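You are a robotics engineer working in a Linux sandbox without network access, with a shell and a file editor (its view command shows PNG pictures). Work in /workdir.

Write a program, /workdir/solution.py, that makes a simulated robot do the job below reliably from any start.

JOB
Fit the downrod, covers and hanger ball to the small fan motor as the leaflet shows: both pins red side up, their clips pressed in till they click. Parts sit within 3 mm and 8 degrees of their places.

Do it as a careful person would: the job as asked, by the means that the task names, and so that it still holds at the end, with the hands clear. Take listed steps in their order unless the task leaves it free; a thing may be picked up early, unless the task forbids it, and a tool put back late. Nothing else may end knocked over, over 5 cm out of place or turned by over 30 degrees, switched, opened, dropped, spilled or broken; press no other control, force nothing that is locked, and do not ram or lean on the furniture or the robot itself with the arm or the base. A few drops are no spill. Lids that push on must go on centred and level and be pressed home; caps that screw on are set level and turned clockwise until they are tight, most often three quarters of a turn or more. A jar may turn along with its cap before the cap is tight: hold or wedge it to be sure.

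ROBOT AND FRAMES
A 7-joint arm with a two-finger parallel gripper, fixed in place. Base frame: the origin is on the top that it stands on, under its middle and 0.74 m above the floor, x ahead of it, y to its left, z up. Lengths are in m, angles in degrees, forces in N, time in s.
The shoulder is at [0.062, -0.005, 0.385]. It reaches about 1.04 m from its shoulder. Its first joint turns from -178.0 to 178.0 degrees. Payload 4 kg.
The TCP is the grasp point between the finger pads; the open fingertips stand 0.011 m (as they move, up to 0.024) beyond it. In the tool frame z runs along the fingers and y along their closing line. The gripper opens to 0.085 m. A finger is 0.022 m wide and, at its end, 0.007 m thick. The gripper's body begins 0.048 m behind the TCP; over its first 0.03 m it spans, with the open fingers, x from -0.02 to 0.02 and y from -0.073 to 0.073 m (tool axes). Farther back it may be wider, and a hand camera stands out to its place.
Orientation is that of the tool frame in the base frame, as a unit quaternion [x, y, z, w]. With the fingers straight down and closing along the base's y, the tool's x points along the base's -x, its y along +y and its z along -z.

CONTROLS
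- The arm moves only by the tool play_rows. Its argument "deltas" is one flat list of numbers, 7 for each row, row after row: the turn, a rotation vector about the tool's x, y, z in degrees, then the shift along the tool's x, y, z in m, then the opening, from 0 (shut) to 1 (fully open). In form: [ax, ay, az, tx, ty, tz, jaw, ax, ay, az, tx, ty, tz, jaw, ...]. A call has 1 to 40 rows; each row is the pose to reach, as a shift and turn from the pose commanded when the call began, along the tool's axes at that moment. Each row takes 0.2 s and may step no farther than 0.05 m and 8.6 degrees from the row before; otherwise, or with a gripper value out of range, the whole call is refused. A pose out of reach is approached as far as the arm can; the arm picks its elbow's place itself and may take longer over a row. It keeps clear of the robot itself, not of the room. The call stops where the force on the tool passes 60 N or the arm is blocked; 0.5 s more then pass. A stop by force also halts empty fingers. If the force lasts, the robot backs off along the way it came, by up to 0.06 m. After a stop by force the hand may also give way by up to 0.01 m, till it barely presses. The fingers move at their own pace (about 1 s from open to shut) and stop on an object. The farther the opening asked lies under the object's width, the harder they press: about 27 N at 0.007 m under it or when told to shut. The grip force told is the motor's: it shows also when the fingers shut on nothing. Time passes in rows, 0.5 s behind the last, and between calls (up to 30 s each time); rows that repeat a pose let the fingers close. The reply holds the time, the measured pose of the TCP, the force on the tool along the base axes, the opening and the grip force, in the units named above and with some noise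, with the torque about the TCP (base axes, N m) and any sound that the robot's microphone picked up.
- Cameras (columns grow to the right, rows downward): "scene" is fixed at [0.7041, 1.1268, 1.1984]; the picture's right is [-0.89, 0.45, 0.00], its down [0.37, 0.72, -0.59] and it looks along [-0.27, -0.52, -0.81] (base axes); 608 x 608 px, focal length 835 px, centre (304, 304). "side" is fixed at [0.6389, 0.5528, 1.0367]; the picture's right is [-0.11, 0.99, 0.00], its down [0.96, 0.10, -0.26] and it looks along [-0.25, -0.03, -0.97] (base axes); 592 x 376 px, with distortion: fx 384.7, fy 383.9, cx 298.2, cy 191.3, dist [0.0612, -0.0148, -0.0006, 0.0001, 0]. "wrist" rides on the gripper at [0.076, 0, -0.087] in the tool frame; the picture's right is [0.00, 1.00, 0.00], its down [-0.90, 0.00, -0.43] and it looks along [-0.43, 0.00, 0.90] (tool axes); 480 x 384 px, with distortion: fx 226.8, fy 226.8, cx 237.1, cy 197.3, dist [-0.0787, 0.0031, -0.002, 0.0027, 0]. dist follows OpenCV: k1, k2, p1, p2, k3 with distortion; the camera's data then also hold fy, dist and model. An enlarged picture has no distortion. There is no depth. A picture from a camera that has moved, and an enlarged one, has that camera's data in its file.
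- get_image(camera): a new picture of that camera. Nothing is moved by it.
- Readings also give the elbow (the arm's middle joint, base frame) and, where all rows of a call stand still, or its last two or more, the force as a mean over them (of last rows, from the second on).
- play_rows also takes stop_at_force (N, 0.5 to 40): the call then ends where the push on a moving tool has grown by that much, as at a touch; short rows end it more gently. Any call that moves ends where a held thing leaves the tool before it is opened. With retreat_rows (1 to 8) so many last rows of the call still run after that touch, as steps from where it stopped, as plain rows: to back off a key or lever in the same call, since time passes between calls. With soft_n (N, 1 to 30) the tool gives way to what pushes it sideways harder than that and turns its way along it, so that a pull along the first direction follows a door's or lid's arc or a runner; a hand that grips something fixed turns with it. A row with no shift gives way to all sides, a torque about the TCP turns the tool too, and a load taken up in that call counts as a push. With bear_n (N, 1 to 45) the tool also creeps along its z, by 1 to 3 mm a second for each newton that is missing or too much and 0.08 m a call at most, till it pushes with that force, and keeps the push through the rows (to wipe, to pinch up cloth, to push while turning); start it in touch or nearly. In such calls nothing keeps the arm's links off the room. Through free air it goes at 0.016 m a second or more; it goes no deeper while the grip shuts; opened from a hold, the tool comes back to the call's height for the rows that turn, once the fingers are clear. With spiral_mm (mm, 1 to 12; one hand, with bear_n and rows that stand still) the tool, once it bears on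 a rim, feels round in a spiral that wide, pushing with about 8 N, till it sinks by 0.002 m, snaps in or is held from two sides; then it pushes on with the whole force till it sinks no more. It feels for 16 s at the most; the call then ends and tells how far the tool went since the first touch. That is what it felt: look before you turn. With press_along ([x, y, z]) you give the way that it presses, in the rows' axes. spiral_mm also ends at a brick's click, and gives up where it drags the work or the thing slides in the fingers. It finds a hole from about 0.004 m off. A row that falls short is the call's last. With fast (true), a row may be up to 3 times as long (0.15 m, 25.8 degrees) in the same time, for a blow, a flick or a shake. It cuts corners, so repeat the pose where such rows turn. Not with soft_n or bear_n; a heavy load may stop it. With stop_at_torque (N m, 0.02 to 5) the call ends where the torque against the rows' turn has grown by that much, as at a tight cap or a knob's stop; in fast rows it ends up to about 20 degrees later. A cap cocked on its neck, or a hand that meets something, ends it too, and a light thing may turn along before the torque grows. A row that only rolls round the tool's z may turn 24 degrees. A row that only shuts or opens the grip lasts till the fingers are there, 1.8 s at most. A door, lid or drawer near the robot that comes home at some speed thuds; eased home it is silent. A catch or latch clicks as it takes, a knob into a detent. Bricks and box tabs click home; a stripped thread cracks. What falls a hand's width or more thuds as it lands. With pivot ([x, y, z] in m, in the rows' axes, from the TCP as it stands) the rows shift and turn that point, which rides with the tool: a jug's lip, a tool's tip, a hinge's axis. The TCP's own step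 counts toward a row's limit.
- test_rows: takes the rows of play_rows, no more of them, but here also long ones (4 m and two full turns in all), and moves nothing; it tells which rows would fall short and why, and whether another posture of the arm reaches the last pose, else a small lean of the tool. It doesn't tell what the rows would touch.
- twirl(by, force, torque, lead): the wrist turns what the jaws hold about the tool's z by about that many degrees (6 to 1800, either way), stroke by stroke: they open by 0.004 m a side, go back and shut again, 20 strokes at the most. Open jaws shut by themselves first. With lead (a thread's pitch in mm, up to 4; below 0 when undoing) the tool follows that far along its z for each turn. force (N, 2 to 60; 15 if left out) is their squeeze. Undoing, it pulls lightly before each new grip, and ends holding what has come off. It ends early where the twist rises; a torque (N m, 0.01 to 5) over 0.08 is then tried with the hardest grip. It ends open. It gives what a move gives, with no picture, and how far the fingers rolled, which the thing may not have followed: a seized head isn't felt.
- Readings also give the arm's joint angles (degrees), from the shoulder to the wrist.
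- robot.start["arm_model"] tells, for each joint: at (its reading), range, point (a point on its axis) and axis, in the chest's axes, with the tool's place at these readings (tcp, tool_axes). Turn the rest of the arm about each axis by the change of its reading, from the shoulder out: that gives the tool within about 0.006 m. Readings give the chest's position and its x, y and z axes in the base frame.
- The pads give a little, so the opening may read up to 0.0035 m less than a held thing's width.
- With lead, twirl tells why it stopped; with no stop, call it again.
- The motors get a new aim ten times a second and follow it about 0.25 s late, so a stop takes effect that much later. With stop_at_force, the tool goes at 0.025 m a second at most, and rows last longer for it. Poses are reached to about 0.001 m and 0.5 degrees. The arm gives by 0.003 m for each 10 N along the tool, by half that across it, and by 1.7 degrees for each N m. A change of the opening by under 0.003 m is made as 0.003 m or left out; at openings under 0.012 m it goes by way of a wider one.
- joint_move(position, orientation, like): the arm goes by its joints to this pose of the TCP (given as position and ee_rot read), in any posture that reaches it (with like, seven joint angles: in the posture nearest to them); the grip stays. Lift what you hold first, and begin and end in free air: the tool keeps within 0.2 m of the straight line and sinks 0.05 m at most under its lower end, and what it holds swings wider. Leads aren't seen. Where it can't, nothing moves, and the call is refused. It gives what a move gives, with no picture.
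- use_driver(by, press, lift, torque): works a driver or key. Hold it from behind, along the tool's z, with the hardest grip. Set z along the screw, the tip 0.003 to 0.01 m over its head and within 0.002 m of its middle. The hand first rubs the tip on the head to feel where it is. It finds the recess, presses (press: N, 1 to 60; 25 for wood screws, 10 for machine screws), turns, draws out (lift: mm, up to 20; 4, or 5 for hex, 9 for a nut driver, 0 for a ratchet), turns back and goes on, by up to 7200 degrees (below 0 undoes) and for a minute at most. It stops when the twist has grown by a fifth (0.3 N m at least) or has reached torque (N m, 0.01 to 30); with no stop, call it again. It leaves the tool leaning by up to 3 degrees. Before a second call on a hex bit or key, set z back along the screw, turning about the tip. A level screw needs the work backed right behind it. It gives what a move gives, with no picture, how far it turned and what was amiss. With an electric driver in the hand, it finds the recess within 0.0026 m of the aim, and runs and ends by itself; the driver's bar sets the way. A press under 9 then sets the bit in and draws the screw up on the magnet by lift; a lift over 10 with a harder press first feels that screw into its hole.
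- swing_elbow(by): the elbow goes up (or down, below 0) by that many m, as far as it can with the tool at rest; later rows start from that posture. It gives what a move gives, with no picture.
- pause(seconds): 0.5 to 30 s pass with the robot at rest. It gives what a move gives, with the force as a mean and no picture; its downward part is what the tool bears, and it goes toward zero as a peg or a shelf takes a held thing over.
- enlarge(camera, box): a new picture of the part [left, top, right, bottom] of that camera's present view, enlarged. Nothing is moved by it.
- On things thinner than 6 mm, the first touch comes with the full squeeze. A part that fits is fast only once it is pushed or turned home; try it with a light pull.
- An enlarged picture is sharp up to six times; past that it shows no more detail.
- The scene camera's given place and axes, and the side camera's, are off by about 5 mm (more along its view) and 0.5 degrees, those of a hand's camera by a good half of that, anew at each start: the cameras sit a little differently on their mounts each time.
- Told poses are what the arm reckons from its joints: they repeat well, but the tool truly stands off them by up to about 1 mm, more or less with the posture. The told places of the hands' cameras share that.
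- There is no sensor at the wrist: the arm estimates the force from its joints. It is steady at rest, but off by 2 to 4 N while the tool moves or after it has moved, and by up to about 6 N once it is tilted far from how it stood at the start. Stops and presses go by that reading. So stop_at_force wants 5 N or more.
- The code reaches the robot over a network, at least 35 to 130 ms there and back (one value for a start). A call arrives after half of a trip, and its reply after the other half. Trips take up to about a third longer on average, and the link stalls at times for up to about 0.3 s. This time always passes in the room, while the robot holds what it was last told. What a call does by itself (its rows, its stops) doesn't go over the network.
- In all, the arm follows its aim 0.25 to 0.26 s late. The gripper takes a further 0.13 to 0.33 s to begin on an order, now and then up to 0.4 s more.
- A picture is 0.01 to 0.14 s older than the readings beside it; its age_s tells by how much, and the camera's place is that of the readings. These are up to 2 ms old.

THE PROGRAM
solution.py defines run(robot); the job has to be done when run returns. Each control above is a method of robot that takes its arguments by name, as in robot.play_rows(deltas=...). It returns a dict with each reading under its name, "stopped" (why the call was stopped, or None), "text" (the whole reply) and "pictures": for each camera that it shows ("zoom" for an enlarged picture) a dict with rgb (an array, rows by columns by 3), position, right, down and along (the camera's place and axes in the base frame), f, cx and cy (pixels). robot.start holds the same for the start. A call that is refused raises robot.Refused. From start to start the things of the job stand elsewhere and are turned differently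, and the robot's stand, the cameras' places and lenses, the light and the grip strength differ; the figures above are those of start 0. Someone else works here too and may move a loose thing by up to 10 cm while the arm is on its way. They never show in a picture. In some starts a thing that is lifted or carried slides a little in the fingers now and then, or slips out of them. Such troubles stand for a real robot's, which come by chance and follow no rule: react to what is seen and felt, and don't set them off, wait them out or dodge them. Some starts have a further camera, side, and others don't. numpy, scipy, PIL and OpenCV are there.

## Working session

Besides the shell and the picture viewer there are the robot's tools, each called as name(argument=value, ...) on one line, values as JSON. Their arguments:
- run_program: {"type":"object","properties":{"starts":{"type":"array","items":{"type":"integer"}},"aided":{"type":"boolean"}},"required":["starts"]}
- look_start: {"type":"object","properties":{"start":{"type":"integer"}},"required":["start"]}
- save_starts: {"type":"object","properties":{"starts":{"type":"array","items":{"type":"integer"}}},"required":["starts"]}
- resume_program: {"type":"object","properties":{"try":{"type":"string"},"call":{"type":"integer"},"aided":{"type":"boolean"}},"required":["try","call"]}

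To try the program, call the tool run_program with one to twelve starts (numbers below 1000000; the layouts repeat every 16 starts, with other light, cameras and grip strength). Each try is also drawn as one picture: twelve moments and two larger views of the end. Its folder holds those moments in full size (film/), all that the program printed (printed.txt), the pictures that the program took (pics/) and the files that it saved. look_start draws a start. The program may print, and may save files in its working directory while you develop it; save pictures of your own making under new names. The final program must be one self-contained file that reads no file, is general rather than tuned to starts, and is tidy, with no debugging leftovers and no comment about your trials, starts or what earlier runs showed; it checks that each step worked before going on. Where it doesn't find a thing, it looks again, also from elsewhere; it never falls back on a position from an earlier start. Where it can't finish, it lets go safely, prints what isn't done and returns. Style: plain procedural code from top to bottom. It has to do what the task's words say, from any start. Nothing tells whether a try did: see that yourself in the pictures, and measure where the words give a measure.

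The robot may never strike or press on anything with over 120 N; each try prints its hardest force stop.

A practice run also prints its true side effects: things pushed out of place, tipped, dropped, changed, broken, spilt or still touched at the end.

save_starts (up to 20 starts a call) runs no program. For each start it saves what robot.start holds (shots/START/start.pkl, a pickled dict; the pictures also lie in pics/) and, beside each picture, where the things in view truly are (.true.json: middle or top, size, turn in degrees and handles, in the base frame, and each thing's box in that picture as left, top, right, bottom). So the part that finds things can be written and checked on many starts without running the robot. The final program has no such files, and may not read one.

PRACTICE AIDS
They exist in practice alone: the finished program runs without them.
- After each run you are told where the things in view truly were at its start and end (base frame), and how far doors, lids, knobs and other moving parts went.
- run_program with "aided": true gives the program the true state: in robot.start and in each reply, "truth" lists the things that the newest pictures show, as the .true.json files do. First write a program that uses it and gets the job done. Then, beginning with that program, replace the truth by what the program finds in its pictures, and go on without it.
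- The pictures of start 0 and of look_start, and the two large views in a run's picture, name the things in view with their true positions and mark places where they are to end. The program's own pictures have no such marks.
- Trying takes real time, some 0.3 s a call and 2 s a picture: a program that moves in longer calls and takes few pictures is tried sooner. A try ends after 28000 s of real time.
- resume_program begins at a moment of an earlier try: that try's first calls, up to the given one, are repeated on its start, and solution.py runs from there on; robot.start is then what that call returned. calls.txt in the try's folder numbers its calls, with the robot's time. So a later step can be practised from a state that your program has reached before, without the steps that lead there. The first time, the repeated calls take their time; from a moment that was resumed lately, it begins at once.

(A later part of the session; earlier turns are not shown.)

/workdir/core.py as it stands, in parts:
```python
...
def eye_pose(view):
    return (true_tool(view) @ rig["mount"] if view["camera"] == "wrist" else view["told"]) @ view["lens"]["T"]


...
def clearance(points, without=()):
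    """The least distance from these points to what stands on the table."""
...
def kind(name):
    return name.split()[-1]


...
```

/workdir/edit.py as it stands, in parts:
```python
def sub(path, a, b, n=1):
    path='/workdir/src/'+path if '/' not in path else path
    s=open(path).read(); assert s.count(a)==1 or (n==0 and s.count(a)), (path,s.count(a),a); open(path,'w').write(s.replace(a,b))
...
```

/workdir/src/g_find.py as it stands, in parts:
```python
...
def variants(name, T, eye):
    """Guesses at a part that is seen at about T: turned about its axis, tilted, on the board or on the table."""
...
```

```bash
cd /workdir; cat src/d_arm.py
```

```text
# ---------------------------------------------------------------- the arm's postures and clearance

def chain(joints):
    """The tool's pose, and each joint's point and axis, at these joint angles."""
    arm, T = rig["arm"], np.eye(4)
    points, axes = [], []
    for point, axis, change in zip(arm["points"], arm["axes"], joints - arm["at"]):
        points.append(carry(T, point))
        axes.append(T[:3, :3] @ axis)
        step = turn(axis, change)
        step[:3, 3] = point - step[:3, :3] @ point
        T = T @ step
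    return T @ arm["tool"], np.array(points), np.array(axes)


def beyond_range(joints, margin):
    low, high = rig["arm"]["range"].T
    return joints - np.clip(joints, low + margin, high - margin)


def settle(goal, joints, limits=1.0):
    """Joint angles near the given ones that reach the goal, elbow up and off the joints' ends; None if there are none."""
    for _ in range(40):
        T, points, axes = chain(joints)
        miss = np.r_[T[:3, 3] - goal[:3, 3], 5 * turn_vector(T @ inverse(goal))]
        over = beyond_range(joints, np.array([25, 3, 25, 6, 25, 10, 25]))
        J = np.vstack([np.radians(np.cross(axes, T[:3, 3] - points)).T, 5 * axes.T,
                       0.02 * np.eye(7)[2], 0.1 * limits * np.diag(over != 0), 0.03 * np.eye(7)])
        step = np.linalg.lstsq(J, -np.r_[miss, 0.02 * joints[2], 0.1 * limits * over, np.zeros(7)], rcond=None)[0]
        joints = joints + step * min(1.0, 20 / (np.abs(step).max() + 1e-9))
        if np.abs(step).max() < 0.3:
            break
    return joints if np.linalg.norm(miss) < 4 and not (limits and beyond_range(joints, 2.5).any()) else None


def stretch(T):
    """How far the wrist is from the shoulder with the tool at T."""
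    return float(np.linalg.norm(carry(T, rig["arm"]["wrist"]) - rig["arm"]["points"][1]))


def in_reach(T, spare=6.0):
    return 0.37 * rig["arm"]["span"] < stretch(T) < rig["arm"]["span"] - spare


def postures(goal, near):
    """The postures that reach the goal, the easiest first."""
    if not in_reach(goal, 2.0):
        return []
    outward = heading(carry(goal, rig["arm"]["wrist"]) - rig["arm"]["points"][0])
    plain = settle(goal, np.array([outward, 40, 0, 80, 5, 50, wrapped(heading(goal[:3, 0]) - outward)]), limits=0)
    if plain is None:
        return []
    found = []
    for seed in (wrapped(plain), wrapped(plain * [1, 1, 1, 1, 1, -1, 1] + [0, 0, 0, 0, 180, 0, 180])):
        others = [seed - 360 * np.sign(seed[k]) * np.eye(7)[k] for k in (4, 6) if abs(seed[k]) > 150]
        found += [q for q in (settle(goal, s) for s in [seed] + others) if q is not None and arm_clearance(q) > 0]
    return sorted(found, key=lambda q: 2 * abs(q[2]) + 0.4 * abs(q[4]) + 0.6 * np.abs(q - near).max())


def kit():
    return things["board"]["T"]


def room_clearance(points):
    """How far points of the kit frame are from the leaflet, the wiring boxes beside the board and the wall."""
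    x, y, z = points.T
    leaflet = np.max([np.abs(x) - 265, z - 270, 0.87 * (140 - y) + 0.5 * z], axis=0)
    return np.min([leaflet, np.max([405 - x, 40 - y, z - 45], axis=0), 470 - y], axis=0)


def clearance(points, without=()):
    """The least distance from these points to what stands on the table."""
    if "motor" not in things:
        return float(points[:, 2].min() - 240)
    least = min(room_clearance(carry(inverse(kit()), points)).min(), STAND["distance"](points).min())
    if "table" not in without:
        least = min(least, points[:, 2].min())
    for name, thing in things.items():
        if name not in without and not thing["held"] and not thing.get("lost"):
            middle, radius = thing["shape"]["bound"]
            near = points[np.linalg.norm(points - carry(thing["T"], middle), axis=1) < radius + max(least, 0)]
            if len(near):
                least = min(least, thing["shape"]["distance"](carry(inverse(thing["T"]), near)).min())
    return float(least)


def links(joints, count):
    """Points along the middle of the upper arm, the forearm and the wrist."""
    T, points, _ = chain(joints)
    corners = [points[1], points[3], points[5], carry(T, [0, 0, -180])]
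    return np.vstack([np.linspace(a, b, count) for a, b in zip(corners, corners[1:])])


def arm_clearance(joints):
    return clearance(links(joints, 6)) - 50


def hand_points(width):
    """Points all over the hand and what it holds, in the tool frame."""
    load = [carry(t["T"], t["shape"]["skin"]) for t in things.values() if t["held"]]
    return np.vstack([hand_shape(width)["skin"]] + load)


# ---------------------------------------------------------------- moving

def take_reading(reply):
    """Notes a reply. The readings differ a little from the wrist camera's data, by which the tool's pose is counted."""
    T = shift(1000 * np.asarray(reply["position"]))
    T[:3, :3] = Rotation.from_quat(reply["ee_rot"]).as_matrix()
    rig.update(reading=T, tool=shift(rig.get("offset", 0 * Z)) @ T, width=1000 * reply["width"],
               joints=np.array(reply["joint angles"], float), force=np.array(reply["force"], float), still=False)
    rig["heard"] = rig.get("heard", "") + str(reply.get("heard") or "")
    return reply


def set_up(robot):
    start, model = robot.start, robot.start["arm_model"]
    things.clear()
    rig.clear()
    take_reading(start)
    chest = shift(1000 * np.asarray(start["chest position"]))
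    chest[:3, :3] = np.transpose(start["chest axes"])
    tool = shift(1000 * np.asarray(model["tcp"]))
    tool[:3, :3] = Rotation.from_matrix(np.transpose(model["tool_axes"])).as_matrix()
    tool = chest @ tool
    points = carry(chest, 1000 * np.asarray(model["point"]))
    rig["arm"] = dict(points=points, axes=unit(np.asarray(model["axis"]) @ chest[:3, :3].T), tool=tool,
                      at=np.array(model["at"]), range=np.array(model["range"], float), wrist=carry(inverse(tool), points[5]),
                      span=np.linalg.norm(points[3] - points[1]) + np.linalg.norm(points[5] - points[3]))
    rig["arm"]["range"][1, 0] = -6.0   # farther back the upper arm comes near the pole
    rig.update(robot=robot, aim=tool.copy(), opening=FULL_OPENING, drift=np.eye(4), still=True, barred=[],
               cameras=start["pictures"], mount=inverse(tool) @ camera_pose(start["pictures"]["wrist"]),
               lens=dict(wrist=estimate(np.eye(4), [3, 3, 4, 0.3, 0.3, 0.3]),
                         scene=estimate(np.eye(4), [5, 5, 10, 0.5, 0.5, 0.5])))


def held():
    return next((name for name, thing in things.items() if thing["held"]), None)


def check_grip(reply):
    """Notices when the held part is no longer between the fingers."""
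    name = held()
    if name and ("left the tool" in str(reply["stopped"]) or rig["width"] < max(0.5, things[name]["gripped"] - 4)):
        things[name].update(T=rig["tool"] @ things[name]["T"], held=False, lost=True)
        raise Trouble(f"the {name} slipped out of the fingers")


def steps_through(poses, pace):
    """Steps of pace mm that lead from the first pose straight through the others."""
    steps = []
    for last, goal in zip(poses, poses[1:]):
        distance, angle = apart(last, goal)
        count = int(max(distance / pace, angle / min(7.0, 2 * pace))) + 1
        steps += [part_way(last, goal, k / count) for k in range(1, count + 1)]
    return steps


def rows_of(poses):
    offsets = [inverse(rig["aim"]) @ T for T in poses]
    return [float(v) for D in offsets for v in (*turn_vector(D), *D[:3, 3] / 1000, rig["opening"] / FULL_OPENING)]


def glide(*goals, pace=25.0, dwell=0, **how):
    """Moves in straight lines through the goals. Returns why the move stopped early, or None."""
    steps = steps_through([rig["aim"], *goals], pace) + [goals[-1]] * dwell
    for first in range(0, len(steps), 40):
        poses = steps[first:first + 40]
        reply = take_reading(rig["robot"].play_rows(deltas=rows_of(poses), **how))
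        distance, angle = apart(rig["reading"], poses[-1])
        stopped = reply["stopped"] or ("it fell short" if distance > 20 or angle > 6 else None)
        rig["aim"] = (rig["reading"] if stopped else poses[-1]).copy()
        check_grip(reply)
        if stopped:
            return stopped
    return None


def set_jaws(opening):
    """Orders an opening for the empty hand and waits for the fingers."""
    before, rig["opening"] = rig["width"], opening
    if abs(before - opening) > 1:
        glide(rig["aim"])
    for _ in range(3):
        if opening > before + 2 and abs(rig["width"] - opening) > 1.5:
            glide(rig["aim"], dwell=2)


def raised(T, height):
    """T lifted by so much, and drawn in or pushed out as far as the arm's reach asks."""
    T = shift(0, 0, height) @ T
    outward = unit((carry(T, rig["arm"]["wrist"]) - rig["arm"]["points"][1]) * [1, 1, 0])
    for _ in range(20 if height else 0):
        if not in_reach(T):
            T = shift(outward * (5 if stretch(T) < 0.6 * rig["arm"]["span"] else -5)) @ T
    return T


def joint_path(first, last, step):
    return np.linspace(first, last, int(np.abs(last - first).max() / step) + 4)


def swing_is_clear(first, last, points, wide=False):
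    """Whether turning all joints evenly from one posture to the other keeps clear and near the straight line.

    A wide berth is kept all the way; a narrow one may shrink towards the ends."""
    path = joint_path(first, last, 3)
    poses = [chain(q)[0] for q in path]
    track = np.array([T[:3, 3] for T in poses])
    line = np.linspace(track[0], track[-1], 20)
    if np.linalg.norm(track[:, None] - line, axis=2).min(axis=1).max() > 170:
        return False
    if track[:, 2].min() < min(track[0, 2], track[-1, 2]) - 40:
        return False
    if np.ptp(track[:, :2], axis=0).max() > 80 and min(carry(T, points)[:, 2].min() for T in poses) < OVER_LOOSE_PARTS:
        return False
    arm_room, length = min(0.0, arm_clearance(first) - 1), sum(sum(apart(A, B)) for A, B in zip(poses, poses[1:]))
    for T, q in zip(poses, path):
        from_ends = min(sum(apart(T, end)) for end in (poses[0], poses[-1]))
        berth = min(48, 8 + length / 4) if wide else min(18, 8 + from_ends / 5)
        if clearance(carry(T, points)) < berth or arm_clearance(q) < arm_room:
            return False
    return True


def climb(T, joints, level, points):
    """Poses from T up to this level, the hand getting more upright if it has to, and the last posture; None if barred."""
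    height = level - T[2, 3]
    if height <= 0:
        return [T], joints
    room, erect = min(3.0, clearance(carry(T, points)) - 0.5), turn_vector(aligning(T[:3, 2], -Z))
    for share in (0, 0.4, 0.8):
        poses = [T, raised(T, min(40.0, 0.4 * height)), raised(turned_about(T, T[:3, 3], turn(erect, share)), height)]
        end = settle_near(poses[-1], joints)
        if end is not None and not beyond_range(end, 2).any() and all(
                clearance(carry(step, points)) > room for step in steps_through(poses, 15)):
            return poses, end
    return None


def routes(goal):
    """Ways to the goal: the poses to rise through, the postures to swing through and the poses to come down through."""
    points, ends, climbs = hand_points(rig["width"]), postures(goal, rig["joints"]), {}
    choices = product(range(len(ends)), (1, 2, 3), (True, False))
    for rank, hops, wide in sorted(choices, key=lambda choice: np.dot(choice, [1.5, 1, -1.2])):
        for level in (0, *range(130, 431, 30)):
            for T, joints in (rig["aim"], rig["joints"]), (goal, ends[rank]):
                if (level, *joints) not in climbs:
                    climbs[level, *joints] = climb(T, joints, level, points)
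            up, down = climbs[level, *rig["joints"]], climbs[level, *ends[rank]]
            stops = np.linspace(up[1], down[1], hops + 1) if up and down else []
            if len(stops) and all(swing_is_clear(p, q, points, wide) for p, q in zip(stops, stops[1:])):
                yield up[0][1:], [(chain(q)[0], q) for q in stops[1:-1]] + [(down[0][-1], down[1])], down[0][-2::-1]
                break


def settle_near(goal, joints):
    """The posture in which a short straight move from these joint angles ends."""
    for _ in range(14):
        T, points, axes = chain(joints)
        miss, over = np.r_[T[:3, 3] - goal[:3, 3], 5 * turn_vector(T @ inverse(goal))], beyond_range(joints, 4)
        J = np.vstack([np.radians(np.cross(axes, T[:3, 3] - points)).T, 5 * axes.T, np.diag(over != 0), 0.3 * np.eye(7)])
        step = np.linalg.lstsq(J, -np.r_[miss, over, np.zeros(7)], rcond=None)[0]
        joints = joints + step * min(1.0, 12 / (np.abs(step).max() + 1e-9))
    return joints if np.linalg.norm(miss) < 5 else None


def way_is_clear(poses, room):
    """Whether the arm can go straight through the poses from where it is, and the hand keeps this room on the way."""
    points, joints = hand_points(rig["width"]), rig["joints"]
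    arm_room = min(5.0, arm_clearance(joints) - 1)
    for T in steps_through([rig["aim"], *poses], 15):
        joints = settle_near(T, joints) if in_reach(T, 3) and clearance(carry(T, points)) > room else None
        if joints is None or beyond_range(joints, 3).any() or arm_clearance(joints) < arm_room:
            return False
    return True


def swing(T, joints):
    """Turns the joints to this pose and posture; if that is refused, goes by rows or in halves. Returns whether the arm could."""
    robot = rig["robot"]
    try:
        reply = take_reading(robot.joint_move(position=(T[:3, 3] / 1000).tolist(), like=joints.tolist(),
                                              orientation=Rotation.from_matrix(T[:3, :3]).as_quat().tolist()))
        rig["aim"] = (T if apart(rig["reading"], T)[0] < 5 else rig["reading"]).copy()
        check_grip(reply)
        stopped = reply["stopped"]
    except robot.Refused:
        poses = [chain(q)[0] for q in joint_path(rig["joints"], joints, 12)[1:-1]] + [T]
        if "fall short" in robot.test_rows(deltas=rows_of(poses))["text"]:
            half, before = (joints - rig["joints"]) / 2, rig["joints"]
            if np.abs(half).max() < 30 or not swing(chain(before + half)[0], before + half):
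                return False
            return np.abs(before + half - rig["joints"]).max() < 25 and swing(T, joints)
        stopped = glide(*poses)
    rig["drift"] = np.eye(4)
    if stopped:
        raise Trouble("the arm was stopped on its way")
    return True


def stand_tall():
    """Lifts the hand high and turns it upright. Returns whether that changed anything."""
    points = hand_points(rig["width"])
    up = climb(rig["aim"], rig["joints"], 350, points)
    if up is None:
        return False
    top = up[0][-1]
    upright = raised(turned_about(top, top[:3, 3], aligning(top[:3, 2], -Z)), 20)
    if sum(apart(upright, rig["aim"])) < 30 or any(clearance(carry(T, points)) < 15 for T in steps_through([top, upright], 15)):
        return False
    glide(*up[0][1:], upright)
    return True


def travel_low(goal):
    """Goes to the goal straight and low, so that what is held can't fall far. Returns False if there is no such way."""
    start = rig["aim"]
    turned_first, turned_last = shift(start[:3, 3] - goal[:3, 3]) @ goal, shift(goal[:3, 3] - start[:3, 3]) @ start
    for height, between in product((0, 25, 50), ([], [turned_first], [turned_last])):
        poses = [*(raised(T, height) for T in (start, *between, goal)), goal]
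        if way_is_clear(poses, 12):
            return not glide(*poses, pace=5, stop_at_force=12)
    return False


def travel(goal):
    """Goes to the goal over everything that stands on the table; where there is no way, from higher up."""
    for _ in range(8):
        start = rig["aim"]
        for up, hops, down in routes(goal):
            if up:
                glide(*up)
            if swing_is_clear(rig["joints"], hops[0][1], hand_points(rig["width"])) and all(swing(*hop) for hop in hops):
                if down:
                    glide(*down)
                if apart(goal, rig["reading"])[0] < 6:
                    return
            if rig["aim"] is not start:
                break
        else:
            if not stand_tall():
                break
    rig["barred"].append(goal)
    raise Trouble("the arm found no clear way")


# ---------------------------------------------------------------- taking pictures

def come_to_rest():
    if not rig["still"]:
        check_grip(take_reading(rig["robot"].pause(seconds=0.6)))
        rig["still"] = True


def snapshot(camera):
    come_to_rest()
    return make_view(rig["robot"].get_image(camera=camera)["pictures"][camera], camera)


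def enlargement(camera, box):
    come_to_rest()
    return rig["robot"].enlarge(camera=camera, box=[int(v) for v in np.round(box)])["pictures"]["zoom"]


def close_up(camera, point, size):
    """An enlarged view that takes in about size mm around a point."""
    come_to_rest()
    whole = rig["cameras"][camera]
    told = rig["tool"] @ rig["mount"] if camera == "wrist" else camera_pose(whole)
    local = carry(inverse(told @ rig["lens"][camera]["T"]), point)
    flat = np.clip(local[:2] / max(local[2], 1.0), -1.3, 1.3)
    bend = whole["dist"][0] if whole.get("dist") is not None else 0.0
    frame = np.array(whole["rgb"].shape[1::-1], float)
    half = frame / 2 * np.clip(size * whole["f"] / max(local[2], 1.0) / frame[1], 1 / 6, 0.9)
    middle = np.clip(whole["f"] * flat * (1 + bend * flat @ flat) + [whole["cx"], whole["cy"]], half, frame - half)
    view = make_view(enlargement(camera, np.r_[middle - half, middle + half]), camera)
    if camera == "wrist":
        rig.update(tool=view["tool"].copy(), offset=(view["tool"] - rig["reading"])[:3, 3])
    return view


def mosaic():
    """One sharp view of all that the wrist camera sees beyond the fingers, put together from four enlargements."""
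    frame = np.tile(rig["cameras"]["wrist"]["rgb"].shape[1::-1], 2)
    pictures = [enlargement("wrist", frame * [u, v, u + 0.37, v + 0.37]) for u in (0.15, 0.48) for v in (0, 0.33)]
    f = pictures[0]["f"]
    starts = np.array([(-p["cx"] * f / p["f"], -p["cy"] * f / p["f"]) for p in pictures])
    ends = starts + [frame[:2] * f / p["f"] for p in pictures]
    corner = np.sort(starts, axis=0)[1]
    size = tuple((np.sort(ends, axis=0)[-2] - corner).astype(int).tolist())
    total, weights = 0.0, 0.0
    for picture, start in zip(pictures, starts):
        k, rgb = f / picture["f"], np.ascontiguousarray(picture["rgb"])
        into = np.c_[k * np.eye(2), start - corner + (k - 1) / 2]
        ramps = [np.minimum(np.arange(n), np.arange(n)[::-1]).clip(0, 25) ** 2 + 1.0 for n in rgb.shape[:2]]
        weight = cv2.warpAffine(np.outer(*ramps).astype(np.float32), into, size)[..., None] + 1e-6
        total = total + weight * cv2.warpAffine(rgb, into, size, borderMode=cv2.BORDER_REPLICATE)
        weights = weights + weight
    return make_view(dict(pictures[0], rgb=total / weights + 0.5, cx=-corner[0], cy=-corner[1]), "wrist")


def looking_at(point, azimuth, lean, distance):
    """The tool's pose that puts the point in the middle of the wrist picture."""
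    return shift(point) @ hand_turn(azimuth, lean) @ shift(-carry(rig["mount"], [0, 0, distance]))


def can_stand(T, room, width=None, without=()):
    points = carry(T, hand_points(rig["width"] if width is None else width))
    return in_reach(T) and clearance(points, without) > room and bool(postures(T, rig["joints"]))


def look_from(point, azimuth, lean, distance):
    """Brings the wrist camera to look at the point, as nearly from the given side as the arm and the room allow."""
    options = [(abs(a) / 3 + abs(b) + c / 3, a, b, c) for a in range(-180, 180, 15)
               for b in range(-50, 41, 10) for c in (0, 30, 70, 120, 180) if abs(lean + b) <= 56]
    poses = (looking_at(point, azimuth + a, lean + b, distance + c) for _, a, b, c in sorted(options))
    for T in islice((T for T in poses if can_stand(T, 22)), 0, 60, 20):
        with suppress(Trouble):
            return travel(T)
    raise Trouble("the camera can't be brought there")
```

```bash
cd /workdir; diff src_033/g_find.py src/g_find.py; cat t/full.py | head -120; cat t/stress.py
```

```text
176,179c176,178
< def variants(part, T, eye):
<     """Guesses at a part that is seen at about T: turned about its axis and, at the board's edge, tilted."""
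<     shape = SHAPES[part]
<     middle = carry(T, shape["bound"][0])
---
> def tilts_at(name, T):
>     """How a part that is seen at about T may be tilted: over the board's edge, or propped on something beside it."""
>     middle, radius = carry(T, SHAPES[kind(name)]["bound"][0]), SHAPES[kind(name)]["bound"][1]
181,189c180,194
<     astride = bool(abs(edge.max()) < shape["bound"][1])
<     if part == "pin":
<         tilts = [turn(np.cross(Z, T[:3, 0]), tilt) for tilt in (0, -6, -12, 9, 17, 24)]
<         spins = [turn(X, roll) for roll in (0, 90, 180, 270)]
<     else:
<         tilts = [turn(kit()[:3, 1 - np.argmax(edge)], tilt) for tilt in (0, 12, -12)]
<         spins = [turn(Z, spin) for spin in (range(0, 180, 15) if part in ("rod", "ball") else (0,))]
<     guesses = []
<     for (tilt, on_table), spin in product([(tilts[0], True)] * astride + [(tilt, False) for tilt in tilts[:9 if astride else 1]], spins):
---
>     astride, propped = abs(edge.max()) < radius, clearance(middle[None], [name, "board", "table"]) < 0.9 * radius
>     if kind(name) == "pin":
>         return [turn(np.cross(Z, T[:3, 0]), tilt) for tilt in (-6, -12, 9, 17, 24) if astride or propped]
>     over_edge = [turn(kit()[:3, 1 - np.argmax(edge)], tilt) for tilt in (12, -12) if astride]
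>     return over_edge + [turn(turn(Z, a)[:3, 0], tilt) for a in range(0, 360, 45) for tilt in (15, 30) if propped]
> 
> 
> def variants(name, T, eye):
>     """Guesses at a part that is seen at about T: turned about its axis, tilted, on the board or on the table."""
>     part, shape, tilts = kind(name), SHAPES[kind(name)], tilts_at(name, T)
>     middle, level, guesses = carry(T, shape["bound"][0]), np.eye(4), []
>     spins = [turn(X, roll) for roll in (0, 90, 180, 270)] if part == "pin" else [
>         turn(Z, spin) for spin in (range(0, 180, 15) if part in ("rod", "ball") else (0,))]
>     lies = [(level, False)] + [(tilt, False) for tilt in tilts] + ([(level, True)] if tilts else [])
>     for (tilt, on_table), spin in product(lies, spins):
194c199
<         guesses.append(doubt_resting(dict(T=pose, shape=shape, held=False), [3, 3, 2, *[5 if astride else 2] * 2, 8]))
---
>         guesses.append(doubt_resting(dict(T=pose, shape=shape, held=False), [3, 3, 2, *[5 if tilts else 2] * 2, 8]))
207c212
<         guesses = [guess for pose in rough for guess in variants(part, pose, eye_pose(views[0])[:3, 3])]
---
>         guesses = [guess for pose in rough for guess in variants(name, pose, eye_pose(views[0])[:3, 3])]
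_run = run
def run(robot):
    try: _run(Traced(robot))
    except Exception:
        log(traceback.format_exc()); print(traceback.format_exc()[-400:])
    log('END real', int(time.time() - _t0))
import os, json
_start = int(os.getcwd().split('start')[-1]); _todo = json.load(open('/workdir/stress.json')).get(str(_start), {})
log('STRESS', _todo)
def true_clips():
    seen = set()
    for cam in ('wrist', 'scene'):
        for t in rig['robot'].get_image(camera=cam).get('truth', []):
            c = carry(inverse(kit()), 1000 * np.array(t['centre']))
            if any(k in t['name'] for k in ('clip', 'pin')) and np.hypot(*c[:2]) < 60 and tuple(c) not in seen:
                seen.add(tuple(c)); log('TRUE', t['name'], c, 'yaw %.1f' % wrapped(t['yaw'] - heading(kit()[:3, 0])), 'tilt', t.get('tilt'))
_press_down = press_down
def press_down(name, line, down, length):
    if held() and _todo.pop('weak ' + name, None): log('INJECT weak'); length = misfit(name)[0] - 2.5
    return _press_down(name, line, down, length)
for _n_ in _todo.get('skip', []): SEATS.pop(_n_)
_let_go = let_go
def let_go(name):
    hurt = False
    if 'clicked' in things[name] and 'yaw ' + name in _todo:
        log('INJECT yaw'); hurt = True
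        glide(turned_about(rig['aim'], pose_of(name)[:3, 3], turn(Z, _todo.pop('yaw ' + name))), pace=1, stop_at_force=6)
    if is_entered(name) and 'roll ' + name in _todo:
        log('INJECT roll'); hurt = True
        push(name, 4, 10); roll_by(name, _todo.pop('roll ' + name)); push(name, 0.5, 6)
    _let_go(name)
    if hurt: things[name]['T'] = seat_of(name)
    if kind(name) in ('pin', 'clip') and is_entered(name): true_clips()
_travel = travel
def travel(goal):
    name = held()
    if name and 'drop ' + name in _todo:
        up = _todo.pop('drop ' + name); log('INJECT drop')
        glide(raised(rig['aim'], up))
        rig['robot'].play_rows(deltas=[0, 0, 0, 0, 0, 0, min(1, (rig['width'] + 14) / 85)])
        glide(rig['aim'], dwell=4)
    return _travel(goal)
_wrap('press_from_above', lambda *a: true_clips())
_run = run
def run(robot):
    try: _run(Traced(robot))
    except Exception:
        log(traceback.format_exc()); print(traceback.format_exc()[-400:])
    log('END real', int(time.time() - _t0))
```

```bash
cd /workdir; cat src/e_plan.py; cat src/a_head.py
```

```text
# ---------------------------------------------------------------- choosing grips

# How a part may rest on a level top, as turns about its y: first as it is needed, then ever farther from that.
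TILTS = dict(rod=(0, 90), pin=(-6.6, 90), clip=(0, 90, -90), cover=(0, 96.5), ring=(0,), canopy=(0, 51, 180), ball=(0, 103, 180))


def kind(name):
    return name.split()[-1]


def grounded(part, T):
    """The part turned as T turns it, with its middle over the origin and its lowest point level with that."""
    middle = carry(T, SHAPES[part]["bound"][0])
    return shift(-middle[0], -middle[1], -carry(T, SHAPES[part]["skin"])[:, 2].min()) @ T


def rests(part):
    return [grounded(part, turn(Y, tilt)) for tilt in TILTS[part]]


def grip(rotation, point, across, depth, width, opening, cost=0.0, makeshift=False):
    """A way to hold a part: the point, in the part's frame, lies so far across the pads and so deep between them.

    A makeshift grip only serves to bring the part to a better place."""
    pinch = np.array([across, 0, fingertip(width) - depth])
    return dict(T=shift(point) @ rotation @ shift(-pinch), pinch=pinch, width=width, opening=opening, cost=cost,
                makeshift=makeshift, tight=False)


def present_grip(name):
    """The grip in which the held part is seen to be."""
    return dict(things[name]["way"], T=inverse(things[name]["T"]), slack=1.0)


def head_grip(roll, side, lean, depth, skew=0, outward=0.0):
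    """By two sides of a pin's head, the pads ending flush with it or so much farther out."""
    flush = 11 - (5 - depth * np.sin(np.radians(lean))) / np.cos(np.radians(lean))
    return grip(turn(X, roll) @ hand_turn(90 - 90 * side + skew, side * lean), (5.5 + outward, 0, 0), -side * flush * (lean >= 0),
                depth, (14 if roll % 180 else 12) + abs(skew) / 11, 24 + abs(skew) / 8,
                abs(lean) / 4 - 4 * depth + 5 * abs(skew) + 10 * outward, skew != 0)


def pin_grips():
    """By two sides of the head; by the head's ends, over the shank; or by the shank."""
    ways = []
    for roll, side in product((0, 90, 180, 270), (1, -1)):
        for lean, depth, skew in product((-45, -35, -25, -12, 0, 10, 18, 25, 35, 50), (3, 1.5, 0, -1.5), (0, -25, 25)):
            ways.append(head_grip(roll, side, lean, depth, skew))
        for lean, across in product((0, 15, 25, 35, 45, 55, 65), (-9, -6, -1, 1, 6, 9)):
            ways.append(grip(turn(X, roll + (90 - lean if roll % 180 else lean)) @ hand_turn(90 * side), (5.5, 0, 0), across,
                             -4.3 if lean == 45 else -3.7, 11, 22, 20 + abs(lean - 40) / 2 + abs(across), True))
        for lean, low in product((-35, -45, -55), (-2.5, -1.5)):
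            ways.append(grip(turn(X, roll) @ hand_turn(90 - 90 * side, side * lean), carry(turn(X, roll), (-21, 0, low)),
                             -11 * side, 0, 6, 20, 60 + low))
    for roll, side, lean, along, depth in product(range(0, 360, 15), (1, -1), (-40, -20, 0, 20, 40), (-14, -22, -32), (3, 1.2)):
        ways.append(grip(turn(X, roll) @ hand_turn(90 - 90 * side, side * lean), (along, 0, 0), 8 * side * np.sign(lean),
                         depth, 6, 16, 130 + abs(lean) / 2 - along - 5 * depth, True))
    return ways


def rolling_grips():
    """By the outer end of the head of a pin in its hole, which leaves room to roll the hand with it.

    Such a pin can't pop out, so the pads need not be square to the head."""
    ways = []
    for aslant, lean, roll, side in product((0, 15, -15, 30, -30), (18, 25, 10, 35), (0, 90, 180, 270), (1, -1)):
        way = head_grip(roll, side, lean, 2.5, outward=3.5)
        ways.append(dict(way, T=turn(X, aslant) @ way["T"], width=way["width"] + abs(aslant) / 12, opening=21 + abs(aslant) / 10,
                         cost=way["cost"] + 3 * abs(aslant)))
    return ways


def clip_grips():
    """By the faces of the loop, with a corner of the pads, from the side to which it bulges."""
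    ways = []
    for side, lean, y, z in product((1, -1), (0, 12, 25, 32, 40), (-6, -2, 1, 2.5, 3.5, 4.5, 5.5), (27, 29, 31, 32.5, 34)):
        way = grip(hand_turn(90 * side, side * lean), (0, y, z), -11 * side, 0, WIRE, 13)
        across, _, along = carry(inverse(way["T"]), SHAPES["clip"]["lines"][:, :3]).T
        ways.append(dict(way, cost=40 - np.sum((np.abs(across) < 11) & (along < fingertip(WIRE)))))
    return ways


def loop_pinches():
    """Ways to come down round the outer part of a clip's loop, for which there is room even beside the rod."""
    return [grip(hand_turn(90 * side, side * lean), (0, y, 33), -11 * side, 0, 7, 7.5, 10 * y + lean / 3)
            for y, lean, side in product((4.5, 5.5, 6.5), (12, 25, 32, 40), (1, -1))]


def fingertip_presses(slant, gap):
    """Ways to set the fingertips, so far apart, on a clip's loop, whose top lies at this slant from the pin's axis."""
    top = CLIP_PIVOT + np.linalg.norm(CLIP_TOP - CLIP_PIVOT) * Z
    ways = [grip(hand_turn(90 + 90 * side, side * lean), top, -across * side, 0, gap, gap, 3 * lean + across + 6 * (side < 0))
            for lean, across, side in product((0, 4, 7, 10), (0, 4, 7), (1, -1))]
    return [dict(way, T=turned_about(way["T"], CLIP_PIVOT, turn(X, slant))) for way in ways]


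@cache
def grips(part):
    """The ways to hold a part, the best first. Tight ones, for want of room, open less and go nearer to things."""
    around, steep, across = range(0, 360, 15), (-55, -45, -35, 35, 45), (-115, -90, -65, 65, 90, 115)
    if part == "rod":
        ways = [grip(hand_turn(a, lean), (0, 0, 136), 0, 12, 21.3, 40, abs(lean) + abs(wrapped(a, 180)) / 3)
                for a in around for lean in (0, -12, -24)]
        ways += [grip(hand_turn(a, lean), (0, 0, 128), 0, 1.5, 21.3, 36, 90) for a in range(0, 360, 5) for lean in steep]
        ways += [grip(hand_turn(a, lean), (0, 0, 76), 0, 3, 21.3, 36, 150, True) for a in range(0, 360, 10) for lean in across]
    elif part == "ball":
        # its neck has flats, and is apt to spin in a grip on their corners
        ways = [grip(hand_turn(a, lean), (0, 0, 41), 0, 11, 32, 50, abs(lean) + 3 * (a % 30))
                for a in around for lean in (0, -12, -24)]
        ways += [grip(hand_turn(a, lean), (0, 0, 39), 0, 6, 32, 50, 40 + abs(lean) + 3 * (a % 30))
                 for a in around for lean in steep]
        ways += [grip(hand_turn(a, lean), (0, 0, 17), 0, 4, 45.5, 64, 200, True) for a in around for lean in (-135, -145, 135, 145)]
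        ways += [grip(hand_turn(a, lean), (0, 0, 33), 0, 5, 32, 50, 150, True) for a in around for lean in across]
    elif part == "cover":
        ways = [grip(hand_turn(a, lean), (0, 0, 74.5), -4, 8, 36, 56, abs(lean + 42)) for a in around for lean in (-42, -50)]
        ways += [grip(hand_turn(a, lean), (0, 0, 75), 0, 5, 36, 56, 150, True) for a in around for lean in across]
    elif part == "ring":
        ways = [grip(hand_turn(a, lean), (0, 0, 2), -10.5, 0.5, 58, 76, abs(lean + 44)) for a in around for lean in (-44, -52)]
    elif part == "canopy":
        ways = [grip(turn(Z, a) @ turn(Y, 16) @ hand_turn(side, lean), carry(turn(Z, a), (56.5, 0, 45)), 0, 7, 3.8, 20, abs(lean))
                for a in around for side in (90, 270) for lean in (0, -15)]
    elif part == "clip":
        ways = clip_grips()
    else:
        ways = pin_grips()
    ways += [dict(way, opening=way["width"] + 6, cost=way["cost"] + 250, tight=True) for way in ways if part != "clip"]
    return sorted(ways, key=lambda way: way["cost"])


def floor_distance(part, T):
    """How far a part at T is off the board and the table; below zero, how deep it is in them."""
    points = carry(inverse(kit()) @ T, SHAPES[part]["skin"])
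    return float(min(SHAPES["board"]["distance"](points).min(), points[:, 2].min()))


def hand_room(T, width, without):
    return clearance(carry(T, hand_shape(width)["skin"]), without)


def points_down(T):
    return T[2, 2] < -0.45


def above(T, height, way):
    """The tool's pose from which it comes down on T in the plane of its pads; under an overhang, at last along its fingers."""
    along = min(height, 45) if way.get("ducks") else 0
    return shift((height - along) * unit(Z - T[2, 1] * T[:3, 1])) @ T @ shift(0, 0, -along)


def awkwardness(T):
    """How strained the arm's easiest posture is; much more near a pose to which no way was found before."""
    strains = [abs(q[2]) + 0.15 * abs(q[4]) + 0.15 * abs(q[6]) + 2 * max(0, 25 - q[3]) + np.abs(beyond_range(q, 15)).sum()
               for q in postures(T, rig["joints"])]
    return min(strains, default=np.inf) + 300 * sum(sum(apart(T, pose)) < 20 for pose in rig["barred"])


def cost_of_taking(name, way, pose, margin=0.0):
    """How awkward it is for the open hand to come down on the part at this pose; infinite if it can't."""
    T = pose @ way["T"]
    if not (points_down(T) and in_reach(T, 6 + 3 * margin) and in_reach(above(T, 45, way), 6 + 3 * margin)):
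        return np.inf
    gap, margin = floor_distance(kind(name), pose), margin - 0.6 * way["tight"]
    T = shift(0, 0, -gap * (abs(gap) < 2.5)) @ T   # a part that seems all but to touch the floor does
    clear = (min(hand_room(T, w, [name]) for w in (way["width"], way["opening"])) > 1.0 + margin
             and hand_room(T, way["opening"], [name, "board", "table"]) > 2.5 + margin
             and all(hand_room(above(T, h, way), way["opening"], [name]) > 4 + 3 * min(margin, 0) for h in range(15, 200, 18)))
    return way["cost"] + max(awkwardness(T), awkwardness(above(T, 45, way))) if clear else np.inf


def cheapest(options, cost, tries):
    """The first few options whose cost is finite, as pairs of cost and option, the cheapest first."""
    rated = ((c, option) for option in options if np.isfinite(c := cost(option)))
    return sorted(islice(rated, tries), key=lambda pair: pair[0])


def cost_of_fitting(name, way, goal, known):
    """How awkward it is to bring the part through the goal's poses with this grip; infinite if it can't be done."""
    tools, slack = [pose @ way["T"] for pose in goal["poses"]], way.get("slack", 0.0)
    key = tuple(np.round(tools[0].ravel(), 2))
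    if key not in known:
        clear = not way["makeshift"] and all(points_down(T) and in_reach(T, 6 - 3 * slack) for T in tools)
        clear = clear and all(hand_room(T, way["width"], [name]) > 0.6 - slack for T in tools)
        clear = clear and hand_room(tools[0], way["width"] + 3.5, [name]) > -0.7 - slack
        known[key] = max(awkwardness(T) for T in tools) if clear else np.inf
    return goal["cost"] + known[key]


def is_vacant(name, T):
    """Whether nothing else is known to be where this part would be."""
    column = carry(T, SHAPES[kind(name)]["bound"][0]) + np.outer(range(-8, 9, 4), Z)
    return clearance(column, [name, "board", "table", "holders"]) > 2


def holder_poses(name):
    """The poses that the part would have in the kit's holders for it, as far as these are empty."""
    poses = dict(rod=[shift(*ROD_HOLDER, BOARD_TOP) @ turn(Z, 25)],
                 clip=[shift(*block, 13.7) @ shift(-CLIP_FOOT) for block in CLIP_BLOCKS])
    return [kit() @ T for T in poses.get(kind(name), []) if is_vacant(name, kit() @ T)]


def safety(point):
    """How far a point is from where a dropped part would do harm: the table's edge, the motor's rim or a waiting clip."""
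    x, y, _ = carry(inverse(kit()), point)
    clips = [np.linalg.norm((thing["T"][:3, 3] - point)[:2]) for name, thing in things.items()
             if kind(name) == "clip" and not thing["held"]]
    return min(y - TABLE_EDGE, np.hypot(x, y) - 75, 1.5 * min(clips, default=np.inf) + 20, 115)


def free_spots(name):
    """Open places on the board, in easy reach, the roomiest first."""
    spots = []
    for x, y in product(range(-320, 321, 20), range(-140, 81, 20)):
        spot = carry(kit(), [x, y, BOARD_TOP])
        room = clearance(spot[None] + [0, 0, 12], [name, "board", "table"])
        far = np.linalg.norm((spot - rig["arm"]["points"][0])[:2]) / rig["arm"]["span"]
        if room > things[name]["shape"]["bound"][1] + 8:
            way_there = np.linalg.norm(spot - pose_of(name)[:3, 3])
            spots.append((min(room, safety(spot) - 20) - 300 * max(0, abs(far - 0.72) - 0.1) - 0.05 * way_there, spot))
    apart_spots = []
    for _, spot in sorted(spots, key=lambda pair: -pair[0]):
        if all(np.linalg.norm(spot - other) > 55 for other in apart_spots):
            apart_spots.append(spot)
    return apart_spots


def places(name, rest):
    """For each spot, the poses in which the part may be laid down so. An upright rod or clip goes into its holder."""
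    if kind(name) == "clip" and rest[2, 2] > 0.999:
        return [[T, turned_about(T, carry(T, CLIP_FOOT), turn(Z, 180))] for T in holder_poses(name)]
    spots = [T[:3, 3] for T in holder_poses(name) if rest[2, 2] > 0.999] + free_spots(name)[:8]
    return [[shift(spot) @ turn(Z, yaw) @ rest for yaw in range(0, 360, 20)] for spot in spots]


def clears_floor(part, rest, way):
    T = rest @ way["T"]
    return points_down(T) and (part == "clip" or carry(T, hand_shape(way["opening"])["skin"])[:, 2].min() > 0.4)


def plan_taking(name, goals, relay=True, more_ways=()):
    """A grip and the goal that it leads to; or, failing that, a grip and a place to lay the part down first.

    A held part keeps its grip. Returns None if there is no plan."""
    part, pose, known = kind(name), pose_of(name), {}
    ways = sorted([*grips(part), *more_ways], key=lambda way: way["cost"])

    def best_goal(way):
        return min(((cost_of_fitting(name, way, goal, known), goal) for goal in goals), key=lambda pair: pair[0])

    def taking(at, rest, tries):
        """The grips that can take the part at a pose and then fit it or, given a rest, lay it down so."""
        in_hand = at is pose and things[name]["held"]

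        def cost(way):
            if not points_down(at @ way["T"]) or rest is not None and not clears_floor(part, rest, way):
                return np.inf
            onward = best_goal(way)[0] if rest is None else 0.0
            return onward if in_hand or np.isinf(onward) else onward + cost_of_taking(name, way, at)
        return cheapest([present_grip(name)] if in_hand else ways, cost, tries)

    for _, way in taking(pose, None, 24):
        return way, best_goal(way)[1], None
    if not relay or not any(np.isfinite(best_goal(way)[0]) for way in ways):
        return None
    upright, *fallen = rests(part)[:1 if part in ("rod", "clip") else 2]
    steps = [(upright, None), (grounded(part, pose), upright)]
    for rest, next_rest in steps + [step for T in fallen for step in ((T, upright), (grounded(part, pose), T))]:
        firsts = taking(pose, rest, 40)
        for poses in places(name, rest) if firsts else []:
            plans = []
            for place in poses:
                for cost, (first, way) in cheapest(firsts, lambda f: cost_of_taking(name, f[1], place, -0.8), 1):
                    plans += [(first + cost + onward, way, place) for onward, _ in taking(place, next_rest, 1)]
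            if plans:
                _, way, place = min(plans, key=lambda plan: plan[0])
                return way, None, place
    return None


"""Fits the downrod, pins, clips, covers and hanger ball to the fan motor.

Lengths are in mm, angles in degrees, poses are 4 x 4 matrices in the base frame.
The kit frame has its origin on the table under the motor's axis, x along the
coupling's cross hole towards the downrod's holder and y towards the leaflet.
Parts are measured by fitting their outlines to the edges in enlarged pictures.
"""
from contextlib import suppress
from functools import cache
from itertools import islice, product

import cv2
import numpy as np
from scipy.linalg import block_diag
from scipy.spatial.transform import Rotation

X, Y, Z = np.eye(3)
FULL_OPENING = 85.0
BOARD_TOP = 9.0
TABLE_EDGE = -222.0
ROD_HOLDER = (175, 65)
CLIP_BLOCKS = ((-145, -112), (-205, -112))
ROD_LENGTH = 152.0
LOWER_HOLE = 107.0     # height of the coupling's cross hole
BALL_HOLE = 32.0       # height of the ball's cross hole over its foot
SLEEVE = 16.0          # outer radius of the coupling and of the ball's neck
PIN_LENGTH = 43.2      # from the head to the tip
PIN_HOLE = 36.55       # from the head to the hole for the clip
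WIRE = 1.4
CLIP_PIVOT = np.array([0, 0, 9.8])     # the point of a clip's straight leg that ends on the pin's axis
CLIP_TOP = np.array([0, 3.6, 41.2])    # the top of its loop
CLIP_FOOT = np.array([0, 3.2, 0])      # the middle between its legs' ends
OVER_LOOSE_PARTS = 105.0

rig = {}      # the robot, its last reading, the pose last commanded, the cameras' corrections
things = {}   # what has been found, by name


class Trouble(Exception):
    """A step did not work."""


class Impasse(Trouble):
    """Trying the step again would not help."""


# ---------------------------------------------------------------- poses

def unit(v):
    return v / np.maximum(np.linalg.norm(v, axis=-1, keepdims=True), 1e-9)


def shift(x, y=None, z=None):
    T = np.eye(4)
    T[:3, 3] = x if y is None else (x, y, z)
    return T


def turn(axis, degrees=1.0):
    T = np.eye(4)
    T[:3, :3] = cv2.Rodrigues(np.radians(degrees) * np.asarray(axis, float))[0]
    return T


def inverse(T):
    return np.linalg.inv(T)


def carry(T, points):
    return np.asarray(points, float) @ T[:3, :3].T + T[:3, 3]


def turn_vector(T):
    return Rotation.from_matrix(T[:3, :3]).as_rotvec(degrees=True)


def turned_about(T, point, rotation):
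    return shift(point) @ rotation @ shift(-np.asarray(point)) @ T


def angle_between(a, b):
    return float(np.degrees(np.arccos(np.clip(unit(a) @ unit(b), -1, 1))))


def aligning(a, b):
    """The least turn that brings direction a onto b."""
    return turn(unit(np.cross(a, b)), angle_between(a, b))


def heading(v):
    return float(np.degrees(np.arctan2(v[1], v[0])))


def wrapped(degrees, period=360.0):
    return (degrees + period / 2) % period - period / 2


def apart(A, B):
    """Distance and angle between two poses."""
    D = inverse(A) @ B
    return float(np.linalg.norm(D[:3, 3])), float(np.linalg.norm(turn_vector(D)))


def part_way(A, B, share):
    """The pose this share of the way from one to the other."""
    D = inverse(A) @ B
    return A @ shift(D[:3, 3] * share) @ turn(turn_vector(D), share)


def hand_turn(azimuth, lean=0.0):
    """Fingers down with the camera towards the azimuth; the hand leans that way too, or away if lean < 0."""
    return turn(Z, azimuth) @ turn(Y, lean) @ turn(X, 180)
```

```bash
cd /workdir; cat > /tmp/e1.py <<'EOF'
from edit import *
sub('g_find.py', '''def tilts_at(name, T):
    """How a part that is seen at about T may be tilted: over the board's edge, or propped on something beside it."""''',
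'''def tilts_at(name, T, fallen):
    """How a part that is seen at about T may be tilted: over the board's edge or, after a fall, propped on something."""''')
sub('g_find.py', '''    astride, propped = abs(edge.max()) < radius, clearance(middle[None], [name, "board", "table"]) < 0.9 * radius
''', '''    astride = abs(edge.max()) < radius
    propped = fallen and kind(name) != "clip" and clearance(middle[None], [name, "board", "table"]) < 0.9 * radius
''')
sub('g_find.py', 'def variants(name, T, eye):', 'def variants(name, T, eye, fallen):')
sub('g_find.py', 'tilts_at(name, T)\n    middle, level', 'tilts_at(name, T, fallen)\n    middle, level')
sub('g_find.py', 'variants(name, pose, eye_pose(views[0])[:3, 3])]', 'variants(name, pose, eye_pose(views[0])[:3, 3], fallen)]')
EOF
cp /tmp/e1.py e1_.py; python3 e1_.py; rm e1_.py; ./build.sh; ls t; cat build.sh; cat t/mock.py | head -150
```

```text
b1.py
c1.py
c2.py
cal1.py
cal2.py
cams.py
cap.py
catch2.py
catches.py
clip1.py
clipsum.py
col1.py
col2.py
collect.py
collect2.py
collect3.py
crop.py
cyaw.py
cyaw2.py
dbg.py
dbg1.py
dbg2.py
dbg3.py
dbg4.py
dbg5.py
duck.py
endst.py
entry.py
fit1.py
fit2.py
fit3.py
fit4.py
full.py
hold.py
insp.py
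j1.py
j2.py
j3.py
jm.py
kit1.py
knock.py
lean1.py
lens.pkl
lowroll.py
lowroll2.py
lowsign.py
mech.py
mock.py
moved.py
o1.py
o2.py
o3.py
off.py
offs.py
p10.py
p11.py
p12.py
p13.py
p3.py
p5.py
p6.py
p7.py
p8.py
p9.py
pinst.py
plan1.py
plan2.py
press.py
press2.py
press3.py
q1.py
q2.py
r1.py
r2.py
rec2.py
rec3.py
reco.py
red1.py
red2.py
resume.py
scan1.py
servo.py
show.py
sign.py
slide.py
slips.py
smoke.py
spin.py
spun.py
sq1.py
stick.py
stress.py
sw1.py
sw2.py
sw3.py
sw4.py
sw5.py
tpin.py
tr1.py
tr2.py
tr3.py
trace.py
upin.py
v212.py
v222.py
when.py
yaw1.py
yaws.py
#!/bin/bash
# build.sh [test.py]: concatenates src into solution.py (with dev tracing and a test's run() if given); always refreshes core.py
cd /workdir; cat src/*.py > core.py
if [ -n "$1" ]; then cat core.py t/trace.py $1 > solution.py; else cp core.py solution.py; fi
python3 -m py_compile solution.py
# kinematic dry run of the whole job on true layouts: perfect vision, joint_move always follows `like`
import sys,time,core
from dev import *
class Mock:
    class Refused(Exception): pass
    def reply(s,T,q,w=None):
        s.T,s.q=T,q
        return {'position':T[:3,3]/1000,'ee_rot':Rotation.from_matrix(T[:3,:3]).as_quat(),'width':s.w/1000,'joint angles':q,'force':[0,0,0],'stopped':None,'heard':'snap'}
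    def joint_move(s,position,like,orientation):
        T=shift(np.array(position)*1000); T[:3,:3]=Rotation.from_quat(orientation).as_matrix(); q=np.array(like)
        P=[chain(x)[0] for x in np.linspace(s.q,q,12)]
        s.notes.append((max(p[2,3] for p in P),max(p[2,2] for p in P),np.abs(q-s.q).max(),held(),np.round(q).astype(int)))
        return s.reply(T,q)
    def play_rows(s,deltas,**k):
        T0,q=s.T,s.q
        for r in np.reshape(deltas,(-1,7)):
            T=T0@shift(r[3:6]*1000)@turn(r[:3]); q2=settle_near(T,q)
            if q2 is None or beyond_range(q2,-0.5).any(): s.bad.append((s.step,None if q2 is None else np.round(q2).astype(int)))
            q=q if q2 is None else q2
            if s.step in SEATS:
                w1=max(r[6]*85,s.hold)
                c=min(hand_room(T,w,[s.step]) for w in np.linspace(s.w,w1,1 if abs(w1-s.w)<1 else 8))
                if c<s.least.get(s.step,(9,))[0]: s.least[s.step]=(round(c,1),sys._getframe(2).f_code.co_name,sys._getframe(3).f_code.co_name)
        s.w=max(r[6]*85,s.hold)
        return s.reply(T,q)
    def pause(s,seconds): return s.reply(s.T,s.q)
core.observe=lambda *a,**k: 0.9
core.both_cameras=lambda *a: [None,None]
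core.likeliest=lambda v,n,g,**k:(0,0,g[0])
core.best_fit=lambda *a,**k:(0.9,[])
core.recognise=lambda *a,**k: True
_share=core.share_in_sight
core.share_in_sight=lambda v,n: 1.0 if v is None else _share(v,n)
_st=core.stations_of
def st(name):
    r=_st(name)
    if 'clip' in name and r[0][2]!=44: print('   ',name,'station',r[0],core.shows_clip(name,[s for s in r if s[0]<0]),'cam',np.round(carry(inverse(kit()),camera_pose(rig['cameras']['scene'])[:3,3])))
    if name=='ball': print('    ball stations',len(r))
    return r
core.stations_of=st
_pt=core.plan_taking
def pt_(name,goals,*a):
    r=_pt(name,goals,*a)
    if r and (r[2] is not None or r[1]['short']): print('   ',name,'relay' if r[2] is not None else 'short',pt(inverse(kit())@r[2]) if r[2] is not None else '',('makeshift' if r[0]['makeshift'] else ''),'w %.0f'%r[0]['width'],pt(r[0]['T']))
    return r
core.plan_taking=pt_
_pick=core.pick
def pick(name,way):
    m=rig['robot']; m.hold=0; m.next=way['width']; return _pick(name,way)
core.pick=pick
_sj=core.set_jaws
def sj(o):
    m=rig['robot']
    if sys._getframe(1).f_code.co_name=='_pick' or sys._getframe(1).f_code.co_name=='pick': m.hold=m.next
    _sj(o)
core.set_jaws=sj
import os
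def click_home(name):
    push(name,0 if not os.environ.get('WEAK') else 1.5,5)
    if not os.environ.get('WEAK'): things[name]['clicked']=True
    if os.environ.get('ROLL'): rig['roll_next']=True
_ic=core.inspect_clip
def ic(name):
    _ic(name)
    if rig.pop('roll_next',0):
        pin=SEATS[name][0]; R=seat_of(pin)@turn(X,float(os.environ['ROLL']))@inverse(seat_of(pin))
        for n in (pin,name): things[n]['T']=R@things[n]['T']
core.inspect_clip=ic
_br=core.best_reach
def br(name,ways):
    w=_br(name,ways); print('   ',name,'reach',pt(w['T']),'cost %.0f'%w['cost']); return w
core.best_reach=br
_pd=core.press_down
def pd(name,line,down,length):
    glide(shift(line+1.5*down-rig['tool'][:3,3])@rig['aim']); things[name]['clicked']=True; return True
core.sees_standing=lambda n,v: True
core.press_down=pd
core.click_home=click_home
_tl=core.travel_low
def tl(g):
    t=time.process_time(); a=carry(inverse(kit()),rig['aim'][:3,3]); r=_tl(g); print('    low',r,a.round(),carry(inverse(kit()),g[:3,3]).round(),'turn %.0f'%apart(g,rig['aim'] if not r else g)[1],'cpu %.0f'%(time.process_time()-t)); return r
core.travel_low=tl
_le=core.leave_the_edge
def le(name):
    a=carry(inverse(kit()),middle_of(name)); _le(name); b=carry(inverse(kit()),middle_of(name))
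    if a[1]<-127: print('    edge',name,a[:2].round(),b[:2].round())
core.leave_the_edge=le
for n in map(int,sys.argv[1:]):
    world(n); m=Mock(); m.T,m.q,m.w,m.hold,m.notes,m.bad=rig['tool'],rig['joints'],85,0,[],[]; rig['robot']=m; m.least={}
    for a,b in (('pin 1','lower pin'),('pin 2','upper pin'),('clip 1','lower clip'),('clip 2','upper clip')): things[b]=things.pop(a)
    t=time.process_time(); print("layout",n,flush=True)
    try:
        m.step='over'; over(-230,-50)
        for name in SEATS:
            m.step=name; m.notes=[]; fit_part(name)
            for z,up,dq,h,q in m.notes:
                if up>-0.2 or dq>250 or (h and z>450): print('   ',name,'held' if h else 'free','z %.0f up %.2f dq %.0f'%(z,up,dq),q)
    except Trouble as e: print('   FAILED',name,e)
    print('   least',{k:v for k,v in m.least.items() if v[0]<1})
    seen=set(); print('   bad',[b for b in m.bad if not (b[0] in seen or seen.add(b[0]))],'cpu %.0f'%(time.process_time()-t),flush=True)
```

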